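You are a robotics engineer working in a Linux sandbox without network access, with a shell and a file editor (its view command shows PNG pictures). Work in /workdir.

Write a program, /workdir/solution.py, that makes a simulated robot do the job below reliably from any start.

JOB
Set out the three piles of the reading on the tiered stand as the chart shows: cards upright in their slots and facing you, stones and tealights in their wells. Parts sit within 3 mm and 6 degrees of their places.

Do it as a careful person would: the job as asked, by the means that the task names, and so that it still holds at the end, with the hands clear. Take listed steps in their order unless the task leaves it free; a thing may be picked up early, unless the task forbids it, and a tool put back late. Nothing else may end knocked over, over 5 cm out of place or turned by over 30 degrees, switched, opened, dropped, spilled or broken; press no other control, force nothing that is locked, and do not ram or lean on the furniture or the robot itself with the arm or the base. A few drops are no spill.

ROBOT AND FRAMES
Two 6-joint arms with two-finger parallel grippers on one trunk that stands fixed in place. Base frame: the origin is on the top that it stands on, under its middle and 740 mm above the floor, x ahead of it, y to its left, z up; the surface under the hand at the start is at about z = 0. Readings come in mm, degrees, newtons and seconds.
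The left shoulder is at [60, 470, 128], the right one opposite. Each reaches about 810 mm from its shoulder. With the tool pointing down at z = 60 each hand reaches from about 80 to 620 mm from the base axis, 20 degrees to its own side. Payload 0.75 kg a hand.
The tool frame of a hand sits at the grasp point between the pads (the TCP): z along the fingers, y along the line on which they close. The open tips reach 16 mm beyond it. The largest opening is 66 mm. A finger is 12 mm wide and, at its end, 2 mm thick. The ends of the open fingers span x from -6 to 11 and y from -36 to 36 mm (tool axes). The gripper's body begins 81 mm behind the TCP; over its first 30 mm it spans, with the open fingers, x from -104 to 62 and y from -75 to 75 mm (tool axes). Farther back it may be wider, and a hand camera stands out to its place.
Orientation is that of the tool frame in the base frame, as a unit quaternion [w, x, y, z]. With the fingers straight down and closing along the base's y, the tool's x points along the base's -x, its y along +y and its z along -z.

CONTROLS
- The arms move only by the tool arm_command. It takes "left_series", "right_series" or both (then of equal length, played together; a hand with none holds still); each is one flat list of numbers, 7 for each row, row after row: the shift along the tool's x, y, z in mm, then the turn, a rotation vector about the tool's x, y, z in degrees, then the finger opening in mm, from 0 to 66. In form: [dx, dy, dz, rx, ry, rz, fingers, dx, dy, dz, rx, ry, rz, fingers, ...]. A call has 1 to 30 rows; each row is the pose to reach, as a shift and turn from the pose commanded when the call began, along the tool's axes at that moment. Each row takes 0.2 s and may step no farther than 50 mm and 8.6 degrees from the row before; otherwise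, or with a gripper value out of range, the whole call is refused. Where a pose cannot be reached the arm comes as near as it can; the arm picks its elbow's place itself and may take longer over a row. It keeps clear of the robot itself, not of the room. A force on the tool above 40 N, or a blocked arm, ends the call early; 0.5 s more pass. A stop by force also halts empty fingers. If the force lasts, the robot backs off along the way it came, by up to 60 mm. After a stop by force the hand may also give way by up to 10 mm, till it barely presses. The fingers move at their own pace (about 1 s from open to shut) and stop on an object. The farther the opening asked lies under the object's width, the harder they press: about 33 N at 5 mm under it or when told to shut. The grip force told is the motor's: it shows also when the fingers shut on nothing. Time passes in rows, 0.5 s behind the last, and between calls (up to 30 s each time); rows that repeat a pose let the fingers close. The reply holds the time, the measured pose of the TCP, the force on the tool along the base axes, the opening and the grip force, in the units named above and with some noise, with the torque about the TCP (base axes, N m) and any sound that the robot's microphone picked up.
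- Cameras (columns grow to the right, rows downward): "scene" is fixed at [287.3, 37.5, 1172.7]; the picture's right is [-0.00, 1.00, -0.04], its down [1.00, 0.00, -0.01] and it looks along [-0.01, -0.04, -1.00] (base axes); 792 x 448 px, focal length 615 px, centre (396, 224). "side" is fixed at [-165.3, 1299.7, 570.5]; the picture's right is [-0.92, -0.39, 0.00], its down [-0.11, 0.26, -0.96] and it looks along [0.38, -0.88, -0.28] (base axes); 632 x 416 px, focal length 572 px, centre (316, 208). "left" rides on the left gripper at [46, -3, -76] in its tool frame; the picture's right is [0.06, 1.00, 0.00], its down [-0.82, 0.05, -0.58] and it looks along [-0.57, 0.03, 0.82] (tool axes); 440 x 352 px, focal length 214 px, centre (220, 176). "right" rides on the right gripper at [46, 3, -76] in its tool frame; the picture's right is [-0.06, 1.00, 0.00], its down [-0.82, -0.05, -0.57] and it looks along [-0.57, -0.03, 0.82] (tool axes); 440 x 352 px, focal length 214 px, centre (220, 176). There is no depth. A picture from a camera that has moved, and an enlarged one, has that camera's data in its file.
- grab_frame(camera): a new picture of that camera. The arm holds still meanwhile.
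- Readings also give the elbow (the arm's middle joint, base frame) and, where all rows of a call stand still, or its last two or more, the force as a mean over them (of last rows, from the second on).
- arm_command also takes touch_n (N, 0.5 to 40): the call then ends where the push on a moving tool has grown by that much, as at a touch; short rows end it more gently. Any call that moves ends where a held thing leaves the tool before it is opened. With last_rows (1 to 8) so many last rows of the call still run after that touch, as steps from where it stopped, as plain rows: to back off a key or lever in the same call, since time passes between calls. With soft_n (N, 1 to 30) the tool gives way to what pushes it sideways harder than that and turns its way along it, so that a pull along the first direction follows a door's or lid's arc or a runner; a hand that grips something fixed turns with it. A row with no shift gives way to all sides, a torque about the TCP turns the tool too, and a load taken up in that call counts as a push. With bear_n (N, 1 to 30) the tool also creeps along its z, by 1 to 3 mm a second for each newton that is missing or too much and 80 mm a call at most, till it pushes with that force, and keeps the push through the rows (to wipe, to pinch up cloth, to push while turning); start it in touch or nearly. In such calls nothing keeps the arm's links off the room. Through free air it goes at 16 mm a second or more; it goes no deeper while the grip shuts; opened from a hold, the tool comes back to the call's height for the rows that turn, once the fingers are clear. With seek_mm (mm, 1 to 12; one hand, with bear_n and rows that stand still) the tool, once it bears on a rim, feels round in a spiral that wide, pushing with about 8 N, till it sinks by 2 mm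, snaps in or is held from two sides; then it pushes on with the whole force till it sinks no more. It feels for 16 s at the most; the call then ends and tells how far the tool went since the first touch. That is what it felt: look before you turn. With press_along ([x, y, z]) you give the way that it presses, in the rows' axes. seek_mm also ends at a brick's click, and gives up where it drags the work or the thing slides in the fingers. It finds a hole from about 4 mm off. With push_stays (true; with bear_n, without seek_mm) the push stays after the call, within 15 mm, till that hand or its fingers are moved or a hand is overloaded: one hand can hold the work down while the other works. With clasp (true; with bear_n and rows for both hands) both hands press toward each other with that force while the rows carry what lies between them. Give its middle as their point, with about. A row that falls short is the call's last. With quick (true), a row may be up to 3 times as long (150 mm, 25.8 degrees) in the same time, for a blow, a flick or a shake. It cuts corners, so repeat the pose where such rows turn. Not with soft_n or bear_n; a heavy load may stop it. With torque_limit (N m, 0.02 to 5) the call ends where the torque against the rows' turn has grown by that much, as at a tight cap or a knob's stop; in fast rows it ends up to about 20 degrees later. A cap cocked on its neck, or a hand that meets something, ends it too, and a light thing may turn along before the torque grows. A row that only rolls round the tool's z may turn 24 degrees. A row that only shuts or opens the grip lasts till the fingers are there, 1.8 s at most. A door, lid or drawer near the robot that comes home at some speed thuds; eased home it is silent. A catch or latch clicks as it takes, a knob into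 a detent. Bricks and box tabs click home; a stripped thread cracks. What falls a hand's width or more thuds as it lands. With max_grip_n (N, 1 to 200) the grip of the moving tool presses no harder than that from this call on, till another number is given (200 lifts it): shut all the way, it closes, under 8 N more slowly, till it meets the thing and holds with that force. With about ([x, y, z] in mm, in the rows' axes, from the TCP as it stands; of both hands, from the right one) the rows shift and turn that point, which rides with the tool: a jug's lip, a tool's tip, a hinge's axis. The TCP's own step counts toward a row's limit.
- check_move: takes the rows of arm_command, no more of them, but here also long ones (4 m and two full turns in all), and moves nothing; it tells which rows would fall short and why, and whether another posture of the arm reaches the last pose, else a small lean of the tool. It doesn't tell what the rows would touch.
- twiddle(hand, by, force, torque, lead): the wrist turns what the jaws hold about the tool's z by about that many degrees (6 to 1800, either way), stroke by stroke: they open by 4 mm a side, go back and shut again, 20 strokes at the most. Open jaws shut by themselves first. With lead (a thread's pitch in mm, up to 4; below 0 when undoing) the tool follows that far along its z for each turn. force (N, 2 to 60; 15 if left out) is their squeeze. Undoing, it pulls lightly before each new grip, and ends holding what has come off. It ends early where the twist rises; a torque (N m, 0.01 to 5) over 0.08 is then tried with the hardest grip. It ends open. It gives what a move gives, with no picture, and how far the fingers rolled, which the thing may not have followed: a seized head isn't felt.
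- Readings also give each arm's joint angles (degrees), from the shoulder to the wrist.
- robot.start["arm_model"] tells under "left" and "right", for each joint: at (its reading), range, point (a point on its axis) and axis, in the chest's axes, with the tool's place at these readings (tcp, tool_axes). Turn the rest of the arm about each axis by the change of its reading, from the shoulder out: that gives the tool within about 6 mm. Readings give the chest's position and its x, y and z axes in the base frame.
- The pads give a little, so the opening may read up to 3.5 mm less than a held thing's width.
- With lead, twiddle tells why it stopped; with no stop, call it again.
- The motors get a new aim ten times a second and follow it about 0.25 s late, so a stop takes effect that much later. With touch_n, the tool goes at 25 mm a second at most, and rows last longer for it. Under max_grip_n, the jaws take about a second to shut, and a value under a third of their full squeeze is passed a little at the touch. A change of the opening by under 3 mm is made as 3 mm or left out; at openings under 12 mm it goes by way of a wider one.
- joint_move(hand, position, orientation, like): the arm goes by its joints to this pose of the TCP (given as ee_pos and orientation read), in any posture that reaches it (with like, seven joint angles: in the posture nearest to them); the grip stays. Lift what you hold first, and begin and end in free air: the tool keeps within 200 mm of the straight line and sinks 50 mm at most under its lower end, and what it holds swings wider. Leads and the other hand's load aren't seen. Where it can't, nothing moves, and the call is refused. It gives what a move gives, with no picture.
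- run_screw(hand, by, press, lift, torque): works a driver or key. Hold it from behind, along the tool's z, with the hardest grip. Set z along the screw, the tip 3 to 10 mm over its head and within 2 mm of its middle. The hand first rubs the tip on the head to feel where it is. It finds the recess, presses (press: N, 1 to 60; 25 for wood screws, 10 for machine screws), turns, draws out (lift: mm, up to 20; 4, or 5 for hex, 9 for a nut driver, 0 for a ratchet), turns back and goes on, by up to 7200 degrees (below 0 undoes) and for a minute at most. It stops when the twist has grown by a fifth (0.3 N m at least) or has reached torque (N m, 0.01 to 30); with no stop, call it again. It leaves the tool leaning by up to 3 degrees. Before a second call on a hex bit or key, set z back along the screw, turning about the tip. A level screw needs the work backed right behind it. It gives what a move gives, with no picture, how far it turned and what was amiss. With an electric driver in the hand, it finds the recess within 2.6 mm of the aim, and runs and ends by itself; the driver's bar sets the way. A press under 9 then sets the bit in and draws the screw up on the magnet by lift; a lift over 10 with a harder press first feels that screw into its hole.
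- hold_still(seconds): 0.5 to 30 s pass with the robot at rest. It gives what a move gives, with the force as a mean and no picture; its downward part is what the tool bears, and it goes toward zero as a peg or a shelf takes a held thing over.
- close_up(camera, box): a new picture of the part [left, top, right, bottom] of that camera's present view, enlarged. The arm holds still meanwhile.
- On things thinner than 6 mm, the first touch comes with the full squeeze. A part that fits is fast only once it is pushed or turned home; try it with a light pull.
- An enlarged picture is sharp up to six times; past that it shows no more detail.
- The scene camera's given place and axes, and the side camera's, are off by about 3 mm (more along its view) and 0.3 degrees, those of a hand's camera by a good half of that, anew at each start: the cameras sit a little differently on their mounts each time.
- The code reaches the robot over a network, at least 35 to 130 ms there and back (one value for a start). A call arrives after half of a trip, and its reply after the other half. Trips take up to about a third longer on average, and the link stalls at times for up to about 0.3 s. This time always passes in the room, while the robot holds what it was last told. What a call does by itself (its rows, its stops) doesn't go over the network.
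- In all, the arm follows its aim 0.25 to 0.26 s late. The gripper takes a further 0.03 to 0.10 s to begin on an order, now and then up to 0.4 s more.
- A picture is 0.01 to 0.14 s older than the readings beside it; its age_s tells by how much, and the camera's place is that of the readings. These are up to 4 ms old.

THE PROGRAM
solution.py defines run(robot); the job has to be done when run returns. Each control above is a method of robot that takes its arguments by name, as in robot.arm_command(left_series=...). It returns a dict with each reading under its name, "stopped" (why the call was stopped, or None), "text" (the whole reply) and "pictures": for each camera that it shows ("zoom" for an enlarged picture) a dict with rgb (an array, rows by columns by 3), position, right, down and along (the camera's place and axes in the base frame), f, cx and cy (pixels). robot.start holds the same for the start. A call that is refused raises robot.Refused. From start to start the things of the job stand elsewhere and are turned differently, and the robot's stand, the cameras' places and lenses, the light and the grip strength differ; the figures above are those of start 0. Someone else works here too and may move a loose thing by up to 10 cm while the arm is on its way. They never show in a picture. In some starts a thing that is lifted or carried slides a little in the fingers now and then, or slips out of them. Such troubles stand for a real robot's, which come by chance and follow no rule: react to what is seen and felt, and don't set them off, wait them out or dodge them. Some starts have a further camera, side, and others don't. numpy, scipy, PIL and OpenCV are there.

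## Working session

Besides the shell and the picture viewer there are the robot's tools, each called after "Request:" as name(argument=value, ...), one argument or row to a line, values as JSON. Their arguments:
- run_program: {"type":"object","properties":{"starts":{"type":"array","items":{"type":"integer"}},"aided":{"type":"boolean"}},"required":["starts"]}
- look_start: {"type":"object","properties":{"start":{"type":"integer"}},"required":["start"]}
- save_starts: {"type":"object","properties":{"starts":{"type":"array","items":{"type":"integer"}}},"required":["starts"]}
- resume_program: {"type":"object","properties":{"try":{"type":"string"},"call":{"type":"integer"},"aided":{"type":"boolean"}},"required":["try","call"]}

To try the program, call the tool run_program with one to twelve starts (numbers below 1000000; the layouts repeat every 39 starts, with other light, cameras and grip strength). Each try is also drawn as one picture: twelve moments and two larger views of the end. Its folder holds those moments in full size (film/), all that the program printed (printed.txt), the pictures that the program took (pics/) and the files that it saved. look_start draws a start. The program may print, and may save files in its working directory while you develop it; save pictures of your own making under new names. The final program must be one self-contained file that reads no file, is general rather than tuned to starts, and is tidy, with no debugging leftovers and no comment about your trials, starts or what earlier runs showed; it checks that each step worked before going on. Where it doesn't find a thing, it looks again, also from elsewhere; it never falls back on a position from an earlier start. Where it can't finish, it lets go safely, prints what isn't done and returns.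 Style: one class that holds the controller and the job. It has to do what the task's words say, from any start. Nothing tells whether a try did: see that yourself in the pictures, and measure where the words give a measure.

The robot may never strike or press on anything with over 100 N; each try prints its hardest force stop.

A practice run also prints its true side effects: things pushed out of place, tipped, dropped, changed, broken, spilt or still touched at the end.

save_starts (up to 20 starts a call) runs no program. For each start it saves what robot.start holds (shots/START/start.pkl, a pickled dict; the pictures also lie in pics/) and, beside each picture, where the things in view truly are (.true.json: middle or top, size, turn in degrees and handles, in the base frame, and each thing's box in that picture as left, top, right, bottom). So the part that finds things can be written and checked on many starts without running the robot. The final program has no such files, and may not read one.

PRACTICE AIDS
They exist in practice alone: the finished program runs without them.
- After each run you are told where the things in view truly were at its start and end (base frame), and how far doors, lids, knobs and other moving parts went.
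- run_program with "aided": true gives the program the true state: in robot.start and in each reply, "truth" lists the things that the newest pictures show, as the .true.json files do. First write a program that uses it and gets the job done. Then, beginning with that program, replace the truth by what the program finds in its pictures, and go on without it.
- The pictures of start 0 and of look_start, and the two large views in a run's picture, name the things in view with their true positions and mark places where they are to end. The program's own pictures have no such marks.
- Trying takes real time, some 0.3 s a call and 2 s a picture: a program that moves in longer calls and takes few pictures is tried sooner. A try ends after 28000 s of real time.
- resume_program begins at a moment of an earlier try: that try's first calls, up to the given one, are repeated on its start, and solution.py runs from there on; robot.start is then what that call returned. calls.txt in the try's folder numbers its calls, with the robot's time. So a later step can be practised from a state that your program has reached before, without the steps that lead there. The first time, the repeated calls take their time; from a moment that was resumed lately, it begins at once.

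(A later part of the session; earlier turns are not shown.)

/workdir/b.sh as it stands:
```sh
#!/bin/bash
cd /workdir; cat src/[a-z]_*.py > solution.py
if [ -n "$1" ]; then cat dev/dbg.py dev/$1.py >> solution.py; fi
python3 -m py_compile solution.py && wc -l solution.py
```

```bash
cd /workdir; cat src/f_handle.py; cat dev/dbg.py dev/full.py dev/n.sh
```

```text
    # ---- planning a carry

    def slot(self, step, pile):
        x = STEP_START + (step + 0.5) * STEP_DEPTH
        return Record(pose=self.stand @ frame((x, PILE_YS[pile], STEP_TOPS[step] - SLOT_DEPTH)),
                      depth=SLOT_DEPTH)

    def well(self, kind, pile):
        well = WELLS[kind]
        return Record(pose=self.stand @ frame((WELL_X, PILE_YS[pile] + well.y,
                                               TRAY_TOP - well.depth)), depth=well.depth)

    def stopovers(self, thing):
        """Free places where a thing can be set down, to be taken again in another way."""
        if thing.kind == "card":
            stops = [self.slot(step, pile) for step in range(3) for pile in range(3)]
            stops += [Record(pose=rack, depth=RACK_DEPTH) for rack in self.racks]
        else:
            stops, (radius, _, half) = [], HALF_SIZES[thing.kind]
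            for x, y, level in [(-160, y, 0) for y in (-130, 0, 130)] + [
                    (0, y, MAT_TOP) for y in (-238, 238)]:
                spot = place(self.stand, (x, y, level))
                poses = [pose_about(thing.kind, spot + half * UP)]
                if thing.kind == "stone":
                    poses += [pose_about(thing.kind, spot + radius * UP, axes[:, 0])
                              for axes in turn(2, np.arange(0, 360, 45))]
                stops += [Record(pose=pose, depth=0.0) for pose in poses]
        return [stop for stop in stops if self.vacant(thing, stop)]

    def vacant(self, thing, target):
        middle = np.array([[(*middle_of(thing.kind, target.pose), 0)]])
        return clearance(middle, self.loose([thing]))[0] > (14 if target.depth else 40)

    @staticmethod
    def grips(kind):
        """Tool poses in a thing's frame, and a cost for each."""
        if kind == "card":
            tilt, yaw, across = [a.ravel() for a in np.meshgrid(
                np.arange(-50, 51, 10), (-90, 90), (-28, -14, 0, 14, 28))]
        else:
            tilt = np.arange(-120, 121, 7.5) if kind == "stone" else np.arange(-45, 46, 7.5)
            yaw = across = 0 * tilt
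        axes = pointing_down(yaw, tilt)
        pads = np.c_[0 * across, across, 0 * across + GRIP_HEIGHT[kind]]
        return frame(pads - axes @ PAD, axes), np.abs(across) / 40

    def reach_costs(self, arm, thing, pose, grips, width, rise):
        """Cost and tool pose of each grip on a thing at a pose, for each spin about its axis."""
        spins = frame(axes=turn(2, np.arange(0, 360, 360 if thing.kind == "card" else 15)))
        tools = pose @ spins[:, None] @ grips
        rises = np.array([0, 0.35, 1])[:, None, None, None] * rise * UP
        q = inverse(arm.shoulder, shifted(tools[None], rises))
        slant, askew = angle_between(tools[..., :3, 2], -UP), np.abs(tools[..., 2, 1])
        usable = in_range(q).all(0) & (np.ptp(q, axis=0).max(-1) < 30) & (slant < 70) & (askew < 0.5)
        gap = np.full(usable.shape, -1.0)
        if usable.any():
            hand = gripper_balls(width, 6.0)
            balls = arm_balls(arm.shoulder, q[:, usable].reshape(-1, 6), hand)
            gap[usable] = clearance(balls[:, :-3], self.obstacles([thing])).reshape(3, -1).min(0)
        slack, q = np.minimum(q - JOINT_LOW, JOINT_HIGH - q).min((0, -1)), q[2]
        cost = (np.maximum(0, 7 - gap) ** 2 / 6 + 4 * np.maximum(0, 4 - slack)
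                + np.maximum(0, 55 - q[..., 2]) ** 2 / 300
                + np.maximum(0, 40 - q[..., 4]) / 12 + (q[..., 3] / 90) ** 2
                + (q[..., 5] / 170) ** 6 + 8 * askew + (slant / 48) ** 2)
        return np.where(gap > 0.8, cost, np.inf), tools

    def put_costs(self, arm, thing, target, grips):
        lift = min(target.depth, 6)
        costs, tools = self.reach_costs(arm, thing, shifted(target.pose, lift * UP), grips,
                                        LET_GO_WIDTHS[thing.kind], target.depth + PUT_RISE - lift)
        return costs, shifted(tools, -lift * UP)

    @staticmethod
    def as_taken(thing):
        """The pose in which the fingers will hold a thing, and how wide they open for it.
        A card that leans back is partly righted, to keep the hand off the one behind."""
        excess = 0.0
        if thing.kind == "card":
            excess = np.clip(angle_between(thing.pose[:3, 0], UP) - 91.5, 0, 4)
        return (thing.pose @ frame(axes=turn(1, -excess)),
                OPEN_WIDTHS[thing.kind] + 2.2 * excess)

    def plan(self, thing):
        """The next leg of a thing's best way to its goal: the arm, the grip and the target."""
        grips, own_costs = self.grips(thing.kind)
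        pose, width = self.as_taken(thing)
        picks = [self.reach_costs(arm, thing, pose, grips, width, PICK_RISE) for arm in self.arms]

        def costs_at(target):
            return np.array([self.put_costs(arm, thing, target, grips)[0].min(0)
                             for arm in self.arms])

        def leg(target, put_costs):
            costs = own_costs + np.array([costs.min(0) for costs, _ in picks]) + put_costs
            which, grip = np.unravel_index(costs.argmin(), costs.shape)
            spin = picks[which][0][:, grip].argmin()
            return Record(cost=costs.min(), arm=self.arms[which], target=target,
                          grip=invert(pose) @ picks[which][1][spin, grip])

        at_goal = costs_at(thing.goal)
        legs = [leg(thing.goal, at_goal)]
        if legs[0].cost > STOPOVER_COST:
            for stop in self.stopovers(thing):
                at_stop = costs_at(stop)
                legs.append(leg(stop, at_stop + STOPOVER_COST + (own_costs + at_stop + at_goal).min()))
        best = min(legs, key=lambda leg: leg.cost)
        return best if np.isfinite(best.cost) else None

    # ---- taking a thing

    def holding(self, arm):
        if arm.held.kind == "card":
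            return arm.width < 4 and arm.squeeze > 1.12 * arm.idle_squeeze
        width = 2 * HALF_SIZES[arm.held.kind][0]
        return width - 7 < arm.width < width + 5

    def fit_near(self, view, part, pose, spread):
        """The fit of a part that is right before a hand's camera, or None."""
        self.classify(view)
        inside = paint(np.zeros(view.classes.shape, np.uint8), view,
                       place(pose, ring_points(part.kind)), 1) > 0
        own = inside & coloured_like(view, part)
        if own.sum() <= 0.2 * inside.sum():
            return None
        set_likeness(view, np.median(view.colours[own], axis=0))
        fit = fit_outline(part.kind, [Record(**{**vars(view), "balls": ()})], pose, spread,
                          self.blockers([part]), 2 * spread[0])
        self.fitted("near", view, part, fit)
        return fit if fit.share > 0.35 else None

    def pick(self, arm, thing, grip):
        """Take a thing and lift it clear."""
        self.park(self.other(arm))
        if thing.kind == "card":
            self.measure_card(arm, thing)
        pose, width = self.as_taken(thing)
        self.travel(arm, inverse(arm.shoulder, shifted(pose @ grip, PICK_RISE * UP)), width)
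        if thing.kind != "card":
            pose = self.aim_at(arm, thing)
        thing.exact = False
        self.glide(arm, pose @ grip, 10.0)
        self.trim(arm, pose @ grip, PAD, 1.0)
        inside = invert(arm.tool) @ pose
        self.set_fingers(arm, 0.0)
        arm.held, arm.grip = thing, invert(squared(thing.kind, inside))
        self.stage("shut", arm)
        if not self.holding(arm):
            raise Trouble(f"the fingers have missed {thing.name}")
        self.relax(arm)
        self.glide(arm, shifted(arm.tool, PICK_RISE * UP), 10.0)
        self.follow_stand()

    def stage(self, *what):
        pass

    def aim_at(self, arm, part):
        """A part's pose as seen from just above it, to make sure that it is there."""
        middle = middle_of(part.kind, part.pose)
        view = self.zoom(arm, box_corners(middle, 34), 2.0)
        fit = self.fit_near(view, part, part.pose, (4, 4, 4, 1, 1, 1))
        if fit is not None:
            step = on_level(view, project(view, middle_of(part.kind, fit.pose)), middle[2]) - middle
            if np.linalg.norm(step) < 9:
                part.pose = shifted(part.pose, step)
                return part.pose
        part.exact = False
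        raise Trouble(f"{part.name} has been moved")

    # ---- setting a thing down

    def post_watcher(self, arm, target):
        """Bring the other hand's camera to where it sees a card go into a slot."""
        watcher = self.other(arm)
        points = place(target.pose, [(-3, y, z) for y in (-40, 0, 40) for z in (22, 70, 110, 150)])
        wishes = self.ahead(*[(1, arm.side * across, -down) for across, down in (
            (1.3, 1.0), (1.0, 0.9), (1.7, 1.3), (1.3, 1.6), (0.7, 1.0), (1.0, 1.8), (0.3, 1.2))])
        return watcher if self.face(watcher, points, wishes, (280, 320, 250, 370)) else None

    def gauge(self, arm, watcher):
        """Measure how the load hangs in the hand, and where it is against the stand."""
        thing, pose = arm.held, arm.tool @ invert(arm.grip)
        if not self.holding(arm):
            raise Trouble(f"{thing.name} has slipped")
        if watcher is None:
            return
        view = self.look(watcher)
        if thing.kind == "card":
            pose = self.fit_card(view, thing, pose, (4, 8, 6, 4, 0.8, 0.8), 16)
            if pose is not None:
                pose = shifted(pose, self.ahead((0, SIDE_VIEW_BIAS * arm.side, 0))[0])
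                arm.grip = arm.aim = invert(pose) @ arm.tool
        else:
            firm, loose = [self.fit_near(view, thing, pose, spread) for spread in (
                (1.2, 1.2, 1.2, 0.7, 0.7, 0.01), (5, 5, 5, 10, 10, 0.01))]
            fit = loose if loose and (not firm or loose.count > firm.count + 12) else firm
            pose = pose if fit is None else fit.pose
            before = invert(view.pose) @ pose
            self.steady(view, 0.3, [thing_solid(thing.kind, pose, 2.0)])
            arm.grip, arm.aim = invert(pose) @ arm.tool, invert(view.pose @ before) @ arm.tool
        self.stage("gauged", arm)

    def hover(self, arm, watcher, pose):
        """Bring the load to a pose, correcting by sight."""
        for _ in range(4):
            self.glide(arm, pose @ arm.aim, 10.0)
            self.gauge(arm, watcher)
            miss = difference(pose, arm.tool @ invert(arm.aim))
            if np.linalg.norm(miss[:2]) < 3.5 and np.linalg.norm(miss[3:5]) < 2:
                return
        if np.linalg.norm(miss[:3]) > 10:
            self.relax(arm)
            raise Trouble(f"something is in the way of {arm.held.name}")

    def lower(self, arm, pose, depth):
        """Lower the load till it bears; whether it has gone in, rather than on the rim.
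        A card's foot is eased against the near wall of its slot on the way."""
        tool, foot = pose @ arm.aim, invert(arm.aim)[:3, 3]

        def height():
            return place(arm.tool, foot)[2] - pose[2, 3]

        def lag():
            return (arm.tool - forward(arm.shoulder, arm.goal))[2, 3]

        self.shift(arm, (depth + 3.5 - height()) * UP)
        self.trim(arm, tool, foot, 0.6)
        free, entry, aside = lag(), None, None
        for _ in range(16):
            before = height()
            self.shift(arm, -3.5 * UP, 0.0 if aside is None else aside)
            inside = height() < min(0.55 * depth, 5) or not depth
            self.stage("down", arm, height(), lag() - free)
            stalled = before - height() < 1.3 and lag() - free > (3.5 if inside else 7)
            if stalled or lag() - free > 10 or height() < -10:
                break
            if arm.held.kind == "card" and height() < depth - 4:
                entry = arm.tool if entry is None else entry
                aside = self.wrist_step(arm, shifted(entry, -3 * pose[:3, 0]), foot, 0.9)
        self.relax(arm)
        return inside

    def stand_up(self, arm, watcher, card, seat):
        """Tip a card that leans back between the open fingers upright; whether it is.

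        Its slot leaves a card room to lean too far, and it stays up only if it is quite
        plumb.  With its foot at the near wall, that wall stops it just there.
        """
        tip = np.array([1.0, 0.0, FINGERTIP])
        off = place(invert(seat) @ arm.tool, tip)[0]
        self.trim(arm, shifted(arm.tool, (-2.8 - off) * seat[:3, 0]), tip, 0.6)
        for width in (12.0, 9.5, 7.0, 4.5):
            self.set_fingers(arm, width, LET_GO_WIDTHS["card"])
            if watcher is not None:
                self.see_card(watcher, card)
            self.stage("toss", arm, card, seat, width, place(invert(seat) @ arm.tool, tip)[0])
            if not card.exact or difference(seat, card.pose)[4] < 0.9:
                break
        return not card.exact or -0.35 < difference(seat, card.pose)[4] < 0.9

    def put(self, arm, target):
        """Set the load down in a place, let go and draw back."""
        thing, arm.aim = arm.held, arm.grip
        costs, tools = self.put_costs(arm, thing, target, arm.grip[None])
        if not np.isfinite(costs.min()):
            raise Trouble(f"there is no way to set {thing.name} down as it is held")
        seat = tools[costs.argmin(), 0] @ invert(arm.grip)
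        pose = seat @ frame(axes=turn(1, 2.0 * (thing.kind == "card")))
        self.travel(arm, inverse(arm.shoulder,
                                 shifted(pose @ arm.grip, (target.depth + PUT_RISE) * UP)))
        watcher = self.post_watcher(arm, target) if thing.kind == "card" else arm
        self.gauge(arm, watcher)
        for x, y in SEARCH:
            trial = shifted(pose, self.ahead((x, y, 0))[0])
            self.hover(arm, watcher, shifted(trial, (target.depth + 10) * UP))
            if self.lower(arm, trial, target.depth):
                break
            self.shift(arm, 8 * UP)
        else:
            self.shift(arm, PUT_RISE * UP)
            raise Trouble(f"{thing.name} does not go in")
        self.stage("seated", arm)
        self.set_fingers(arm, LET_GO_WIDTHS[thing.kind])
        arm.held, thing.pose, thing.let_go = None, seat, self.time
        if thing.kind == "card":
            thing.plumb = self.stand_up(arm, watcher, thing, seat)
        self.glide(arm, shifted(arm.tool, PICK_RISE * UP))
        if thing.kind == "card" and watcher is not None:
            self.see_card(watcher, thing)
        self.stage("off", arm, thing)


import pickle, time, traceback
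np.set_printoptions(suppress=True, precision=1, linewidth=200)
TNAMES={'top card of pile 1':'moon card','middle card of pile 1':'heart card','low card of pile 1':'river card','top card of pile 2':'flame card','middle card of pile 2':'sun card','low card of pile 2':'key card',
 'top card of pile 3':'leaf card','middle card of pile 3':'star card','low card of pile 3':'feather card','green stone':'jade marker','pink stone':'rose quartz marker','blue stone':'lapis marker','yellow tealight':'yellow tealight','teal tealight':'teal tealight','pink tealight':'pink tealight'}
def tname(t): return next(v for k,v in TNAMES.items() if k in t.name)
def r1(x): return np.round(np.asarray(x,float),1)
class Debug(Reading):
    limit=2100
    def __init__(s, robot):
        s.log=[]; s.truth={}; s.calls=-1; s.tag=''; s.t0=time.time(); s.notes=open('notes.txt','w'); s.t=0; s.fresh={}
        class Spy:
            start=robot.start; Refused=robot.Refused
            def __getattr__(_,n):
                def f(**k):
                    s.calls+=1
                    if s.t>s.limit: raise KeyError('budget')
                    r=getattr(robot,n)(**k); s.t=r.get('t',s.t)
                    if r.get('pictures'): s.fresh={t['name']:t for t in r.get('truth') or []}; s.truth.update(s.fresh)
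                    if r.get('stopped') or 'ound' in r['text'].replace('round',''): s.say('REPLY',r.get('stopped'),[l for l in r['text'].split('\n') if 'ound' in l],r.get('left_joint angles'),r.get('right_joint angles'))
                    return r
                return f
        s.calls=0
        super().__init__(Spy())
    def say(s,*a):
        print(f'[{s.calls} t={s.t:.0f} p{len(s.log)-1}]',*a,file=s.notes,flush=True)
    def view(s, picture, arm):
        v=super().view(picture, arm)
        if not any(picture is p for p in s.robot.start['pictures'].values()):
            pic=dict(picture); pic['rgb']=cv2.imencode('.png',picture['rgb'])[1]
            s.log.append(dict(pic=pic,pose=v.pose.copy(),balls=v.balls.astype(np.float32),camera=v.camera,tag=s.tag,t=s.t,call=s.calls,truth=s.fresh,
               arms=[dict(read_q=a.read_q,error=a.error.copy(),mount=a.mount,base=a.base,tool=a.tool,width=a.width,grip=getattr(a,'grip',None),held=a.held and a.held.name) for a in s.arms],
               things=[dict(name=t.name,kind=t.kind,pose=t.pose,exact=t.exact) for t in s.things],racks=list(s.racks),chart=s.chart,stand=s.stand))
            v.n=len(s.log)-1; v.truth=s.fresh
        return v
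    def anchor(s,arm,*a):
        s.say('ANCHOR',arm.name,r1(arm.q-arm.goal) if arm.goal is not None else ''); super().anchor(arm,*a)
    def W(s):
        y0=round(s.mat[1,3]/50)*50
        return frame((291,y0,0))@invert(s.mat)
    def vs(s,thing,pose,truth=None):
        t=(s.fresh if truth is None else truth).get(tname(thing))
        if t is None or pose is None: return 'no truth'
        p=s.W()@pose
        return f"err {r1(middle_of(thing.kind,p)-t['centre'])} tilt {angle_between(p[:3,2],UP):.1f}/{t.get('tilt')}"
    def fitted(s,what,view,thing,fit):
        if what=='scene':
            s.say('   scene',fit.count,round(fit.share,2),np.round(difference(s.mat,fit.pose)[[0,1,5]],2).tolist())
        elif what=='stand':
            s.say('   steady',view.camera,fit.count,round(fit.share,2),r1(difference(view.pose,fit.pose)))
        else: s.say('   fit',what,tname(thing),view.camera,fit.count,round(fit.share,2),s.vs(thing,fit.pose,view.truth))
    def stage(s,what,arm,*a):
        if what=='plan':
            leg,t=arm,a[0]; s.tag=tname(t)
            if leg is None: s.say('== DONE' if t.done else '== NO PLAN',tname(t),None if t.pose is None else r1(middle_of(t.kind,t.pose)-middle_of(t.kind,t.goal.pose)),None if t.pose is None else r1(angle_between(t.pose[:3,2],UP)),'true',s.off(t)); return
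            T=t.pose@leg.grip
            s.say('== plan',tname(t),leg.arm.name,round(leg.cost,1),'goal' if leg.target is t.goal else ('stop',r1(leg.target.pose[:3,3]),r1(leg.target.pose[:3,2])),'z',T[:3,2].round(2).tolist(),'at',r1(middle_of(t.kind,t.pose)),'off',r1(middle_of(t.kind,t.pose)-middle_of(t.kind,t.goal.pose)))
        elif what=='shut': s.say('  shut',arm.width,arm.squeeze,'idle',arm.idle_squeeze)
        elif what=='gauged': s.say('  gauged foot-goal',r1(difference(arm.held.goal.pose,arm.tool@invert(arm.aim))[:5]),'sq',arm.squeeze)
        elif what=='down': s.downs=getattr(s,'downs',[])+[f'{a[0]:.1f}/{a[1]:.1f}']
        elif what=='seated': s.say('  seated',*s.downs,r1(difference(arm.held.goal.pose,arm.tool@invert(arm.aim))[:5]),'pad',r1(place(invert(arm.held.goal.pose)@arm.tool@invert(arm.aim),(0,0,128))[0])); s.downs=[]
        elif what=='toss': s.say('  toss',a[2],'tip',round(a[3],1),'w',arm.width,'lean',round(difference(a[1],a[0].pose)[4],1),'true',s.off(a[0]))
        elif what=='lost':
            s.say('  LOST',tname(a[0]),'tool',r1(arm.tool[:3,3]))
        elif what=='lean': s.say('  lean',round(a[1],1),'true',s.off(a[0]))
        elif what=='off':
            s.say('  off true',s.off(a[0]))
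    def off(s,t):
        x=s.fresh.get(tname(t))
        return None if x is None else (r1(x['centre']-middle_of(t.kind,s.W()@t.goal.pose)).tolist(),x.get('tilt'))
    def save(s):
        pickle.dump(dict(log=s.log,stand=s.mat,scene_pose=s.scene_pose,greys=s.greys,start=s.robot.start,things=[{k:(vars(v) if k=='goal' else v) for k,v in vars(t).items()} for t in s.things],error=[a.error for a in s.arms]),open('log.pkl','wb'))
        _print('calls',s.calls,'pics',len(s.log),'t',round(s.t),'real',round(time.time()-s.t0),'cpu',round(time.process_time()))
_print=print
def debug_run(robot,f):
    global print
    j=Debug(robot)
    def print(*a,**k):
        if 'file' not in k: j.say('PRINT',*a)
        _print(*a,**k)
    try: f(j)
    except Exception as e: _print('BUDGET' if e.args==('budget',) else traceback.format_exc()[-1200:])
    finally: j.save()
def run(robot): debug_run(robot,lambda j:j.lay_out())
#!/bin/bash
# notes without the bulk: n.sh run [pattern]
grep -E "${2:-==|PRINT|REPLY|lean|seated|off true}" /workdir/runs/$1*/notes.txt -h | sed 's/np.float64//g; s/  */ /g' | cut -c1-190
```

```bash
cd /workdir; ls runs | tr '\n' ' '; cat dev/exp5.py; cat dev/t33.py; cat dev/off.py; ./b.sh full
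```

```text
002_start1 004_start3 005_start3 005_start4 006_start4 007_start4 008_start22 008_start7 009_start7 010_start7 011_start7 012_start7 013_start7 014_start4 015_start13 015_start22 015_start34 016_start13 016_start4 017_start0 017_start13 018_start4 019_start0 019_start13 019_start22 019_start7 020_start1 020_start10 020_start2 020_start3 020_start5 020_start6 020_start8 020_start9 021_start1 021_start2 021_start22 021_start3 021_start5 021_start6 021_start8 021_start9 022_start11 022_start12 022_start14 022_start15 022_start16 022_start17 022_start19 022_start2 022_start25 022_start26 023_start13 023_start14 023_start16 023_start18 023_start2 023_start20 023_start21 023_start27 023_start30 023_start31 023_start33 023_start4 class Drop(Exception): pass
def install_drops(j,rng):
    """j.drop=True makes the next carry lose its load somewhere on the way"""
    send=j.send; j.drop=False
    def send2(arm,poses,widths=None):
        if j.drop and arm.held is not None and widths is None and len(poses)>9 and j.lifted:
            k=int(rng.integers(1,len(poses))); j.drop=False
            poses=poses[:k+2]; w=[0.0]*(k-1)+[14.0]*3
            try: send(arm,poses,w[:len(poses)])
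            except Trouble: pass
            j.set_fingers(arm,0.0) if not arm.adrift else None
            for e in j.arms: j.assume_command(e); e.adrift=True
            j.say('DROPPED at',r1(arm.tool[:3,3]))
            raise Trouble(f"the {arm.name} arm was stopped: the held thing left the tool")
        return send(arm,poses,widths)
    j.send=send2
    fs=j.follow_stand; pk=j.pick
    def pick(*a):
        j.lifted=False; pk(*a); j.lifted=True
    j.pick=pick
def exp(j):
    j.limit=1300
    rng=np.random.default_rng(int(abs(j.robot.start['left_ee_pos'][0])*10))
    j.survey(); install_drops(j,rng)
    def stand_up(arm, watcher, card, seat):
        self=j; tip = np.array([1.0, 0.0, FINGERTIP]); wide,centre,widths=j.variant
        off = place(invert(seat) @ arm.tool, tip)[0]
        self.trim(arm, shifted(arm.tool, (centre - off) * seat[:3, 0]), tip, 0.6)
        for width in widths:
            self.set_fingers(arm, width, wide)
            if watcher is not None: self.see_card(watcher, card)
            self.stage("toss", arm, card, seat, width, place(invert(seat) @ arm.tool, tip)[0])
            if not card.exact or difference(seat, card.pose)[4] < 0.9: break
        return not card.exact or -0.35 < difference(seat, card.pose)[4] < 0.9
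    j.stand_up=stand_up
    cards=[t for t in j.in_turn() if t.kind=='card']
    drops=set(rng.choice(9,3,replace=False))
    for n,c in enumerate(cards):
        if c.pose is None: continue
        j.variant=[(16.0,-3.3,(12.9,9.9,7.0,4.5)),(18.0,-4.3,(14.9,12.0,9.5,7.0))][int(rng.integers(2))]; LET_GO_WIDTHS['card']=j.variant[0]
        try:
            j.locate(c); leg=j.plan(c); j.stage('plan',leg,c); j.drop=n in drops
            if leg: j.carry(c,leg)
        except Trouble as t:
            j.say(tname(c),t)
            if 'left the tool' in str(t) or 'slipped' in str(t) or 'not where' in str(t):
                for a in j.arms: j.park(a)
                j.tag='fallen '+tname(c); j.look(); x=j.fresh.get(tname(c)); c.pose=None
                print(tname(c),'lies',x and (x['centre'],x['yaw'],x['tilt']),'p',len(j.log)-1)
                if x:
                    m=np.array(x['centre'],float); j.zoom(None,box_corners(m,(130,130,0)))
                    a=j.nearest_arm(frame(m))
                    for w in (((1,0,-1.3),(1,0.5,-1.3),(1,-.5,-1.3),(0,0,-1)),((0,-a.side,-1.2),(0,-a.side,-2),(-.3,0,-1))):
                        if j.face(a,box_corners(m+30*UP,20),j.ahead(*w),(300,340,380)): j.zoom(a,box_corners(m,(80,80,40)),1.6)
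                    j.park(a)
    j.look()
def run(robot): debug_run(robot,exp)
exec(open('/workdir/dev/off.py').read())
ex=pickle.load(open('/workdir/dev/fallen.pkl','rb'))
ks=eval(sys.argv[1]); offs=eval(sys.argv[2]); BE=face_edges(card_back()); last=None; ims=[]; res={}
for k in ks:
    run,i,n,t=ex[k]
    if run!=last: D=load(run); last=run
    for o in offs:
        if D['log'][i+o]['tag']!='fallen '+n or (o and D['log'][i+o]['camera']=='scene'): continue
        j,v=at(D,i+o); j.classify(v); card=next(c for c in j.things if tname(c)==n); card.back_edges=BE
        T=(v.truth or {}).get(n) or dict(centre=t[0],tilt=t[2])
        t0=time.time(); fits=find_fallen(v,card,np.r_[T['centre'][:2],60],j.blockers([card])); t0=time.time()-t0
        e=[np.linalg.norm(middle_of('card',f.pose)-T['centre']) for f in fits]
        f=fits[0]; wrong=[(int(g.count),round(g.share,2)) for g,x in zip(fits,e) if x>25][:1]
        print(k,v.camera[0],'back' if shown_edges(card,v,f.pose) is not card.edges else 'face',f.count,f'{f.share:.2f}',r1(middle_of('card',f.pose)-T['centre']),'tilt',round(angle_between(f.pose[:3,2],UP)),T['tilt'],'wrong',wrong,round(t0,1))
        res[k,o]=f.pose
pickle.dump(res,open(f'/workdir/dev/fallen_fit{offs[0]}.pkl','wb'))
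import sys,pickle,time,glob; sys.path.insert(0,'/workdir/dev')
exec(''.join(open(f).read() for f in sorted(glob.glob('/workdir/src/[a-z]_*.py'))));exec(open('/workdir/dev/stub.py').read())
from tru import truth
from lg import *
np.set_printoptions(suppress=True,precision=2,linewidth=200)
def offline(s):
    j=Reading(Record(start=pickle.load(open(f'/workdir/shots/{s}/start.pkl','rb'))));T=truth(s);y0=T['leaf card']['centre'][1]-345
    j.stand=j.mat=frame((291,y0,0));stub_world(j,T,y0);j.surveyed=True
    for t in j.things: t.exact=True;t.done=False;t.false_leads=[]
    for a in j.arms: a.q=np.array([-8.0*a.side,-28,105,0,100,-8.0*a.side]);a.goal=a.q;a.tool=forward(a.shoulder,a.q)
    return j
def at(D,n):
    """the controller's state at picture n, and that view"""
    j=Reading(Record(start=D['start']));l=D['log'][n];j.mat=D['stand'];j.stand=l.get('stand',j.mat);j.chart=l['chart'];j.racks=l['racks'];j.greys=D.get('greys',{});j.scene_pose=D.get('scene_pose');j.surveyed=True
    j.things=[]
    for t,u in zip(l['things'],D['things']):
        r=Record(**{**u,**t});r.goal=Record(**u['goal']);r.false_leads=[];j.things.append(r)
    for a,x in zip(j.arms,l['arms']):
        a.error=x['error'];a.read=forward(a.base,x['read_q']);a.width=x['width'];j.correct(a);a.goal=a.q;a.grip=x['grip'];a.held=next((t for t in j.things if t.name==x['held']),None)
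    v=make_view(l['pic'],l['pose'],l['balls'].astype(float));v.camera=l['camera'];v.tag=l['tag'];v.l=l;v.truth=l.get('truth');v.zoom=v.f/D['start']['pictures'][v.camera]['f']
    return j,v
def euler(p): return Rotation.from_matrix(p[:3,:3]).as_euler('ZYX',degrees=True)
def draw(v,P,col=(255,0,0),im=None):
    im=np.clip(v.rgb*1.3,0,255).astype(np.uint8) if im is None else im
    for p in project(v,P): cv2.circle(im,tuple(np.clip(p*4,-9999,9999).round().astype(int).tolist()),3,col,-1,shift=2)
    return im
exec(open('/workdir/dev/dbg.py').read().split('class Debug')[0])
np.set_printoptions(suppress=True,precision=2,linewidth=200)
2229 solution.py
```

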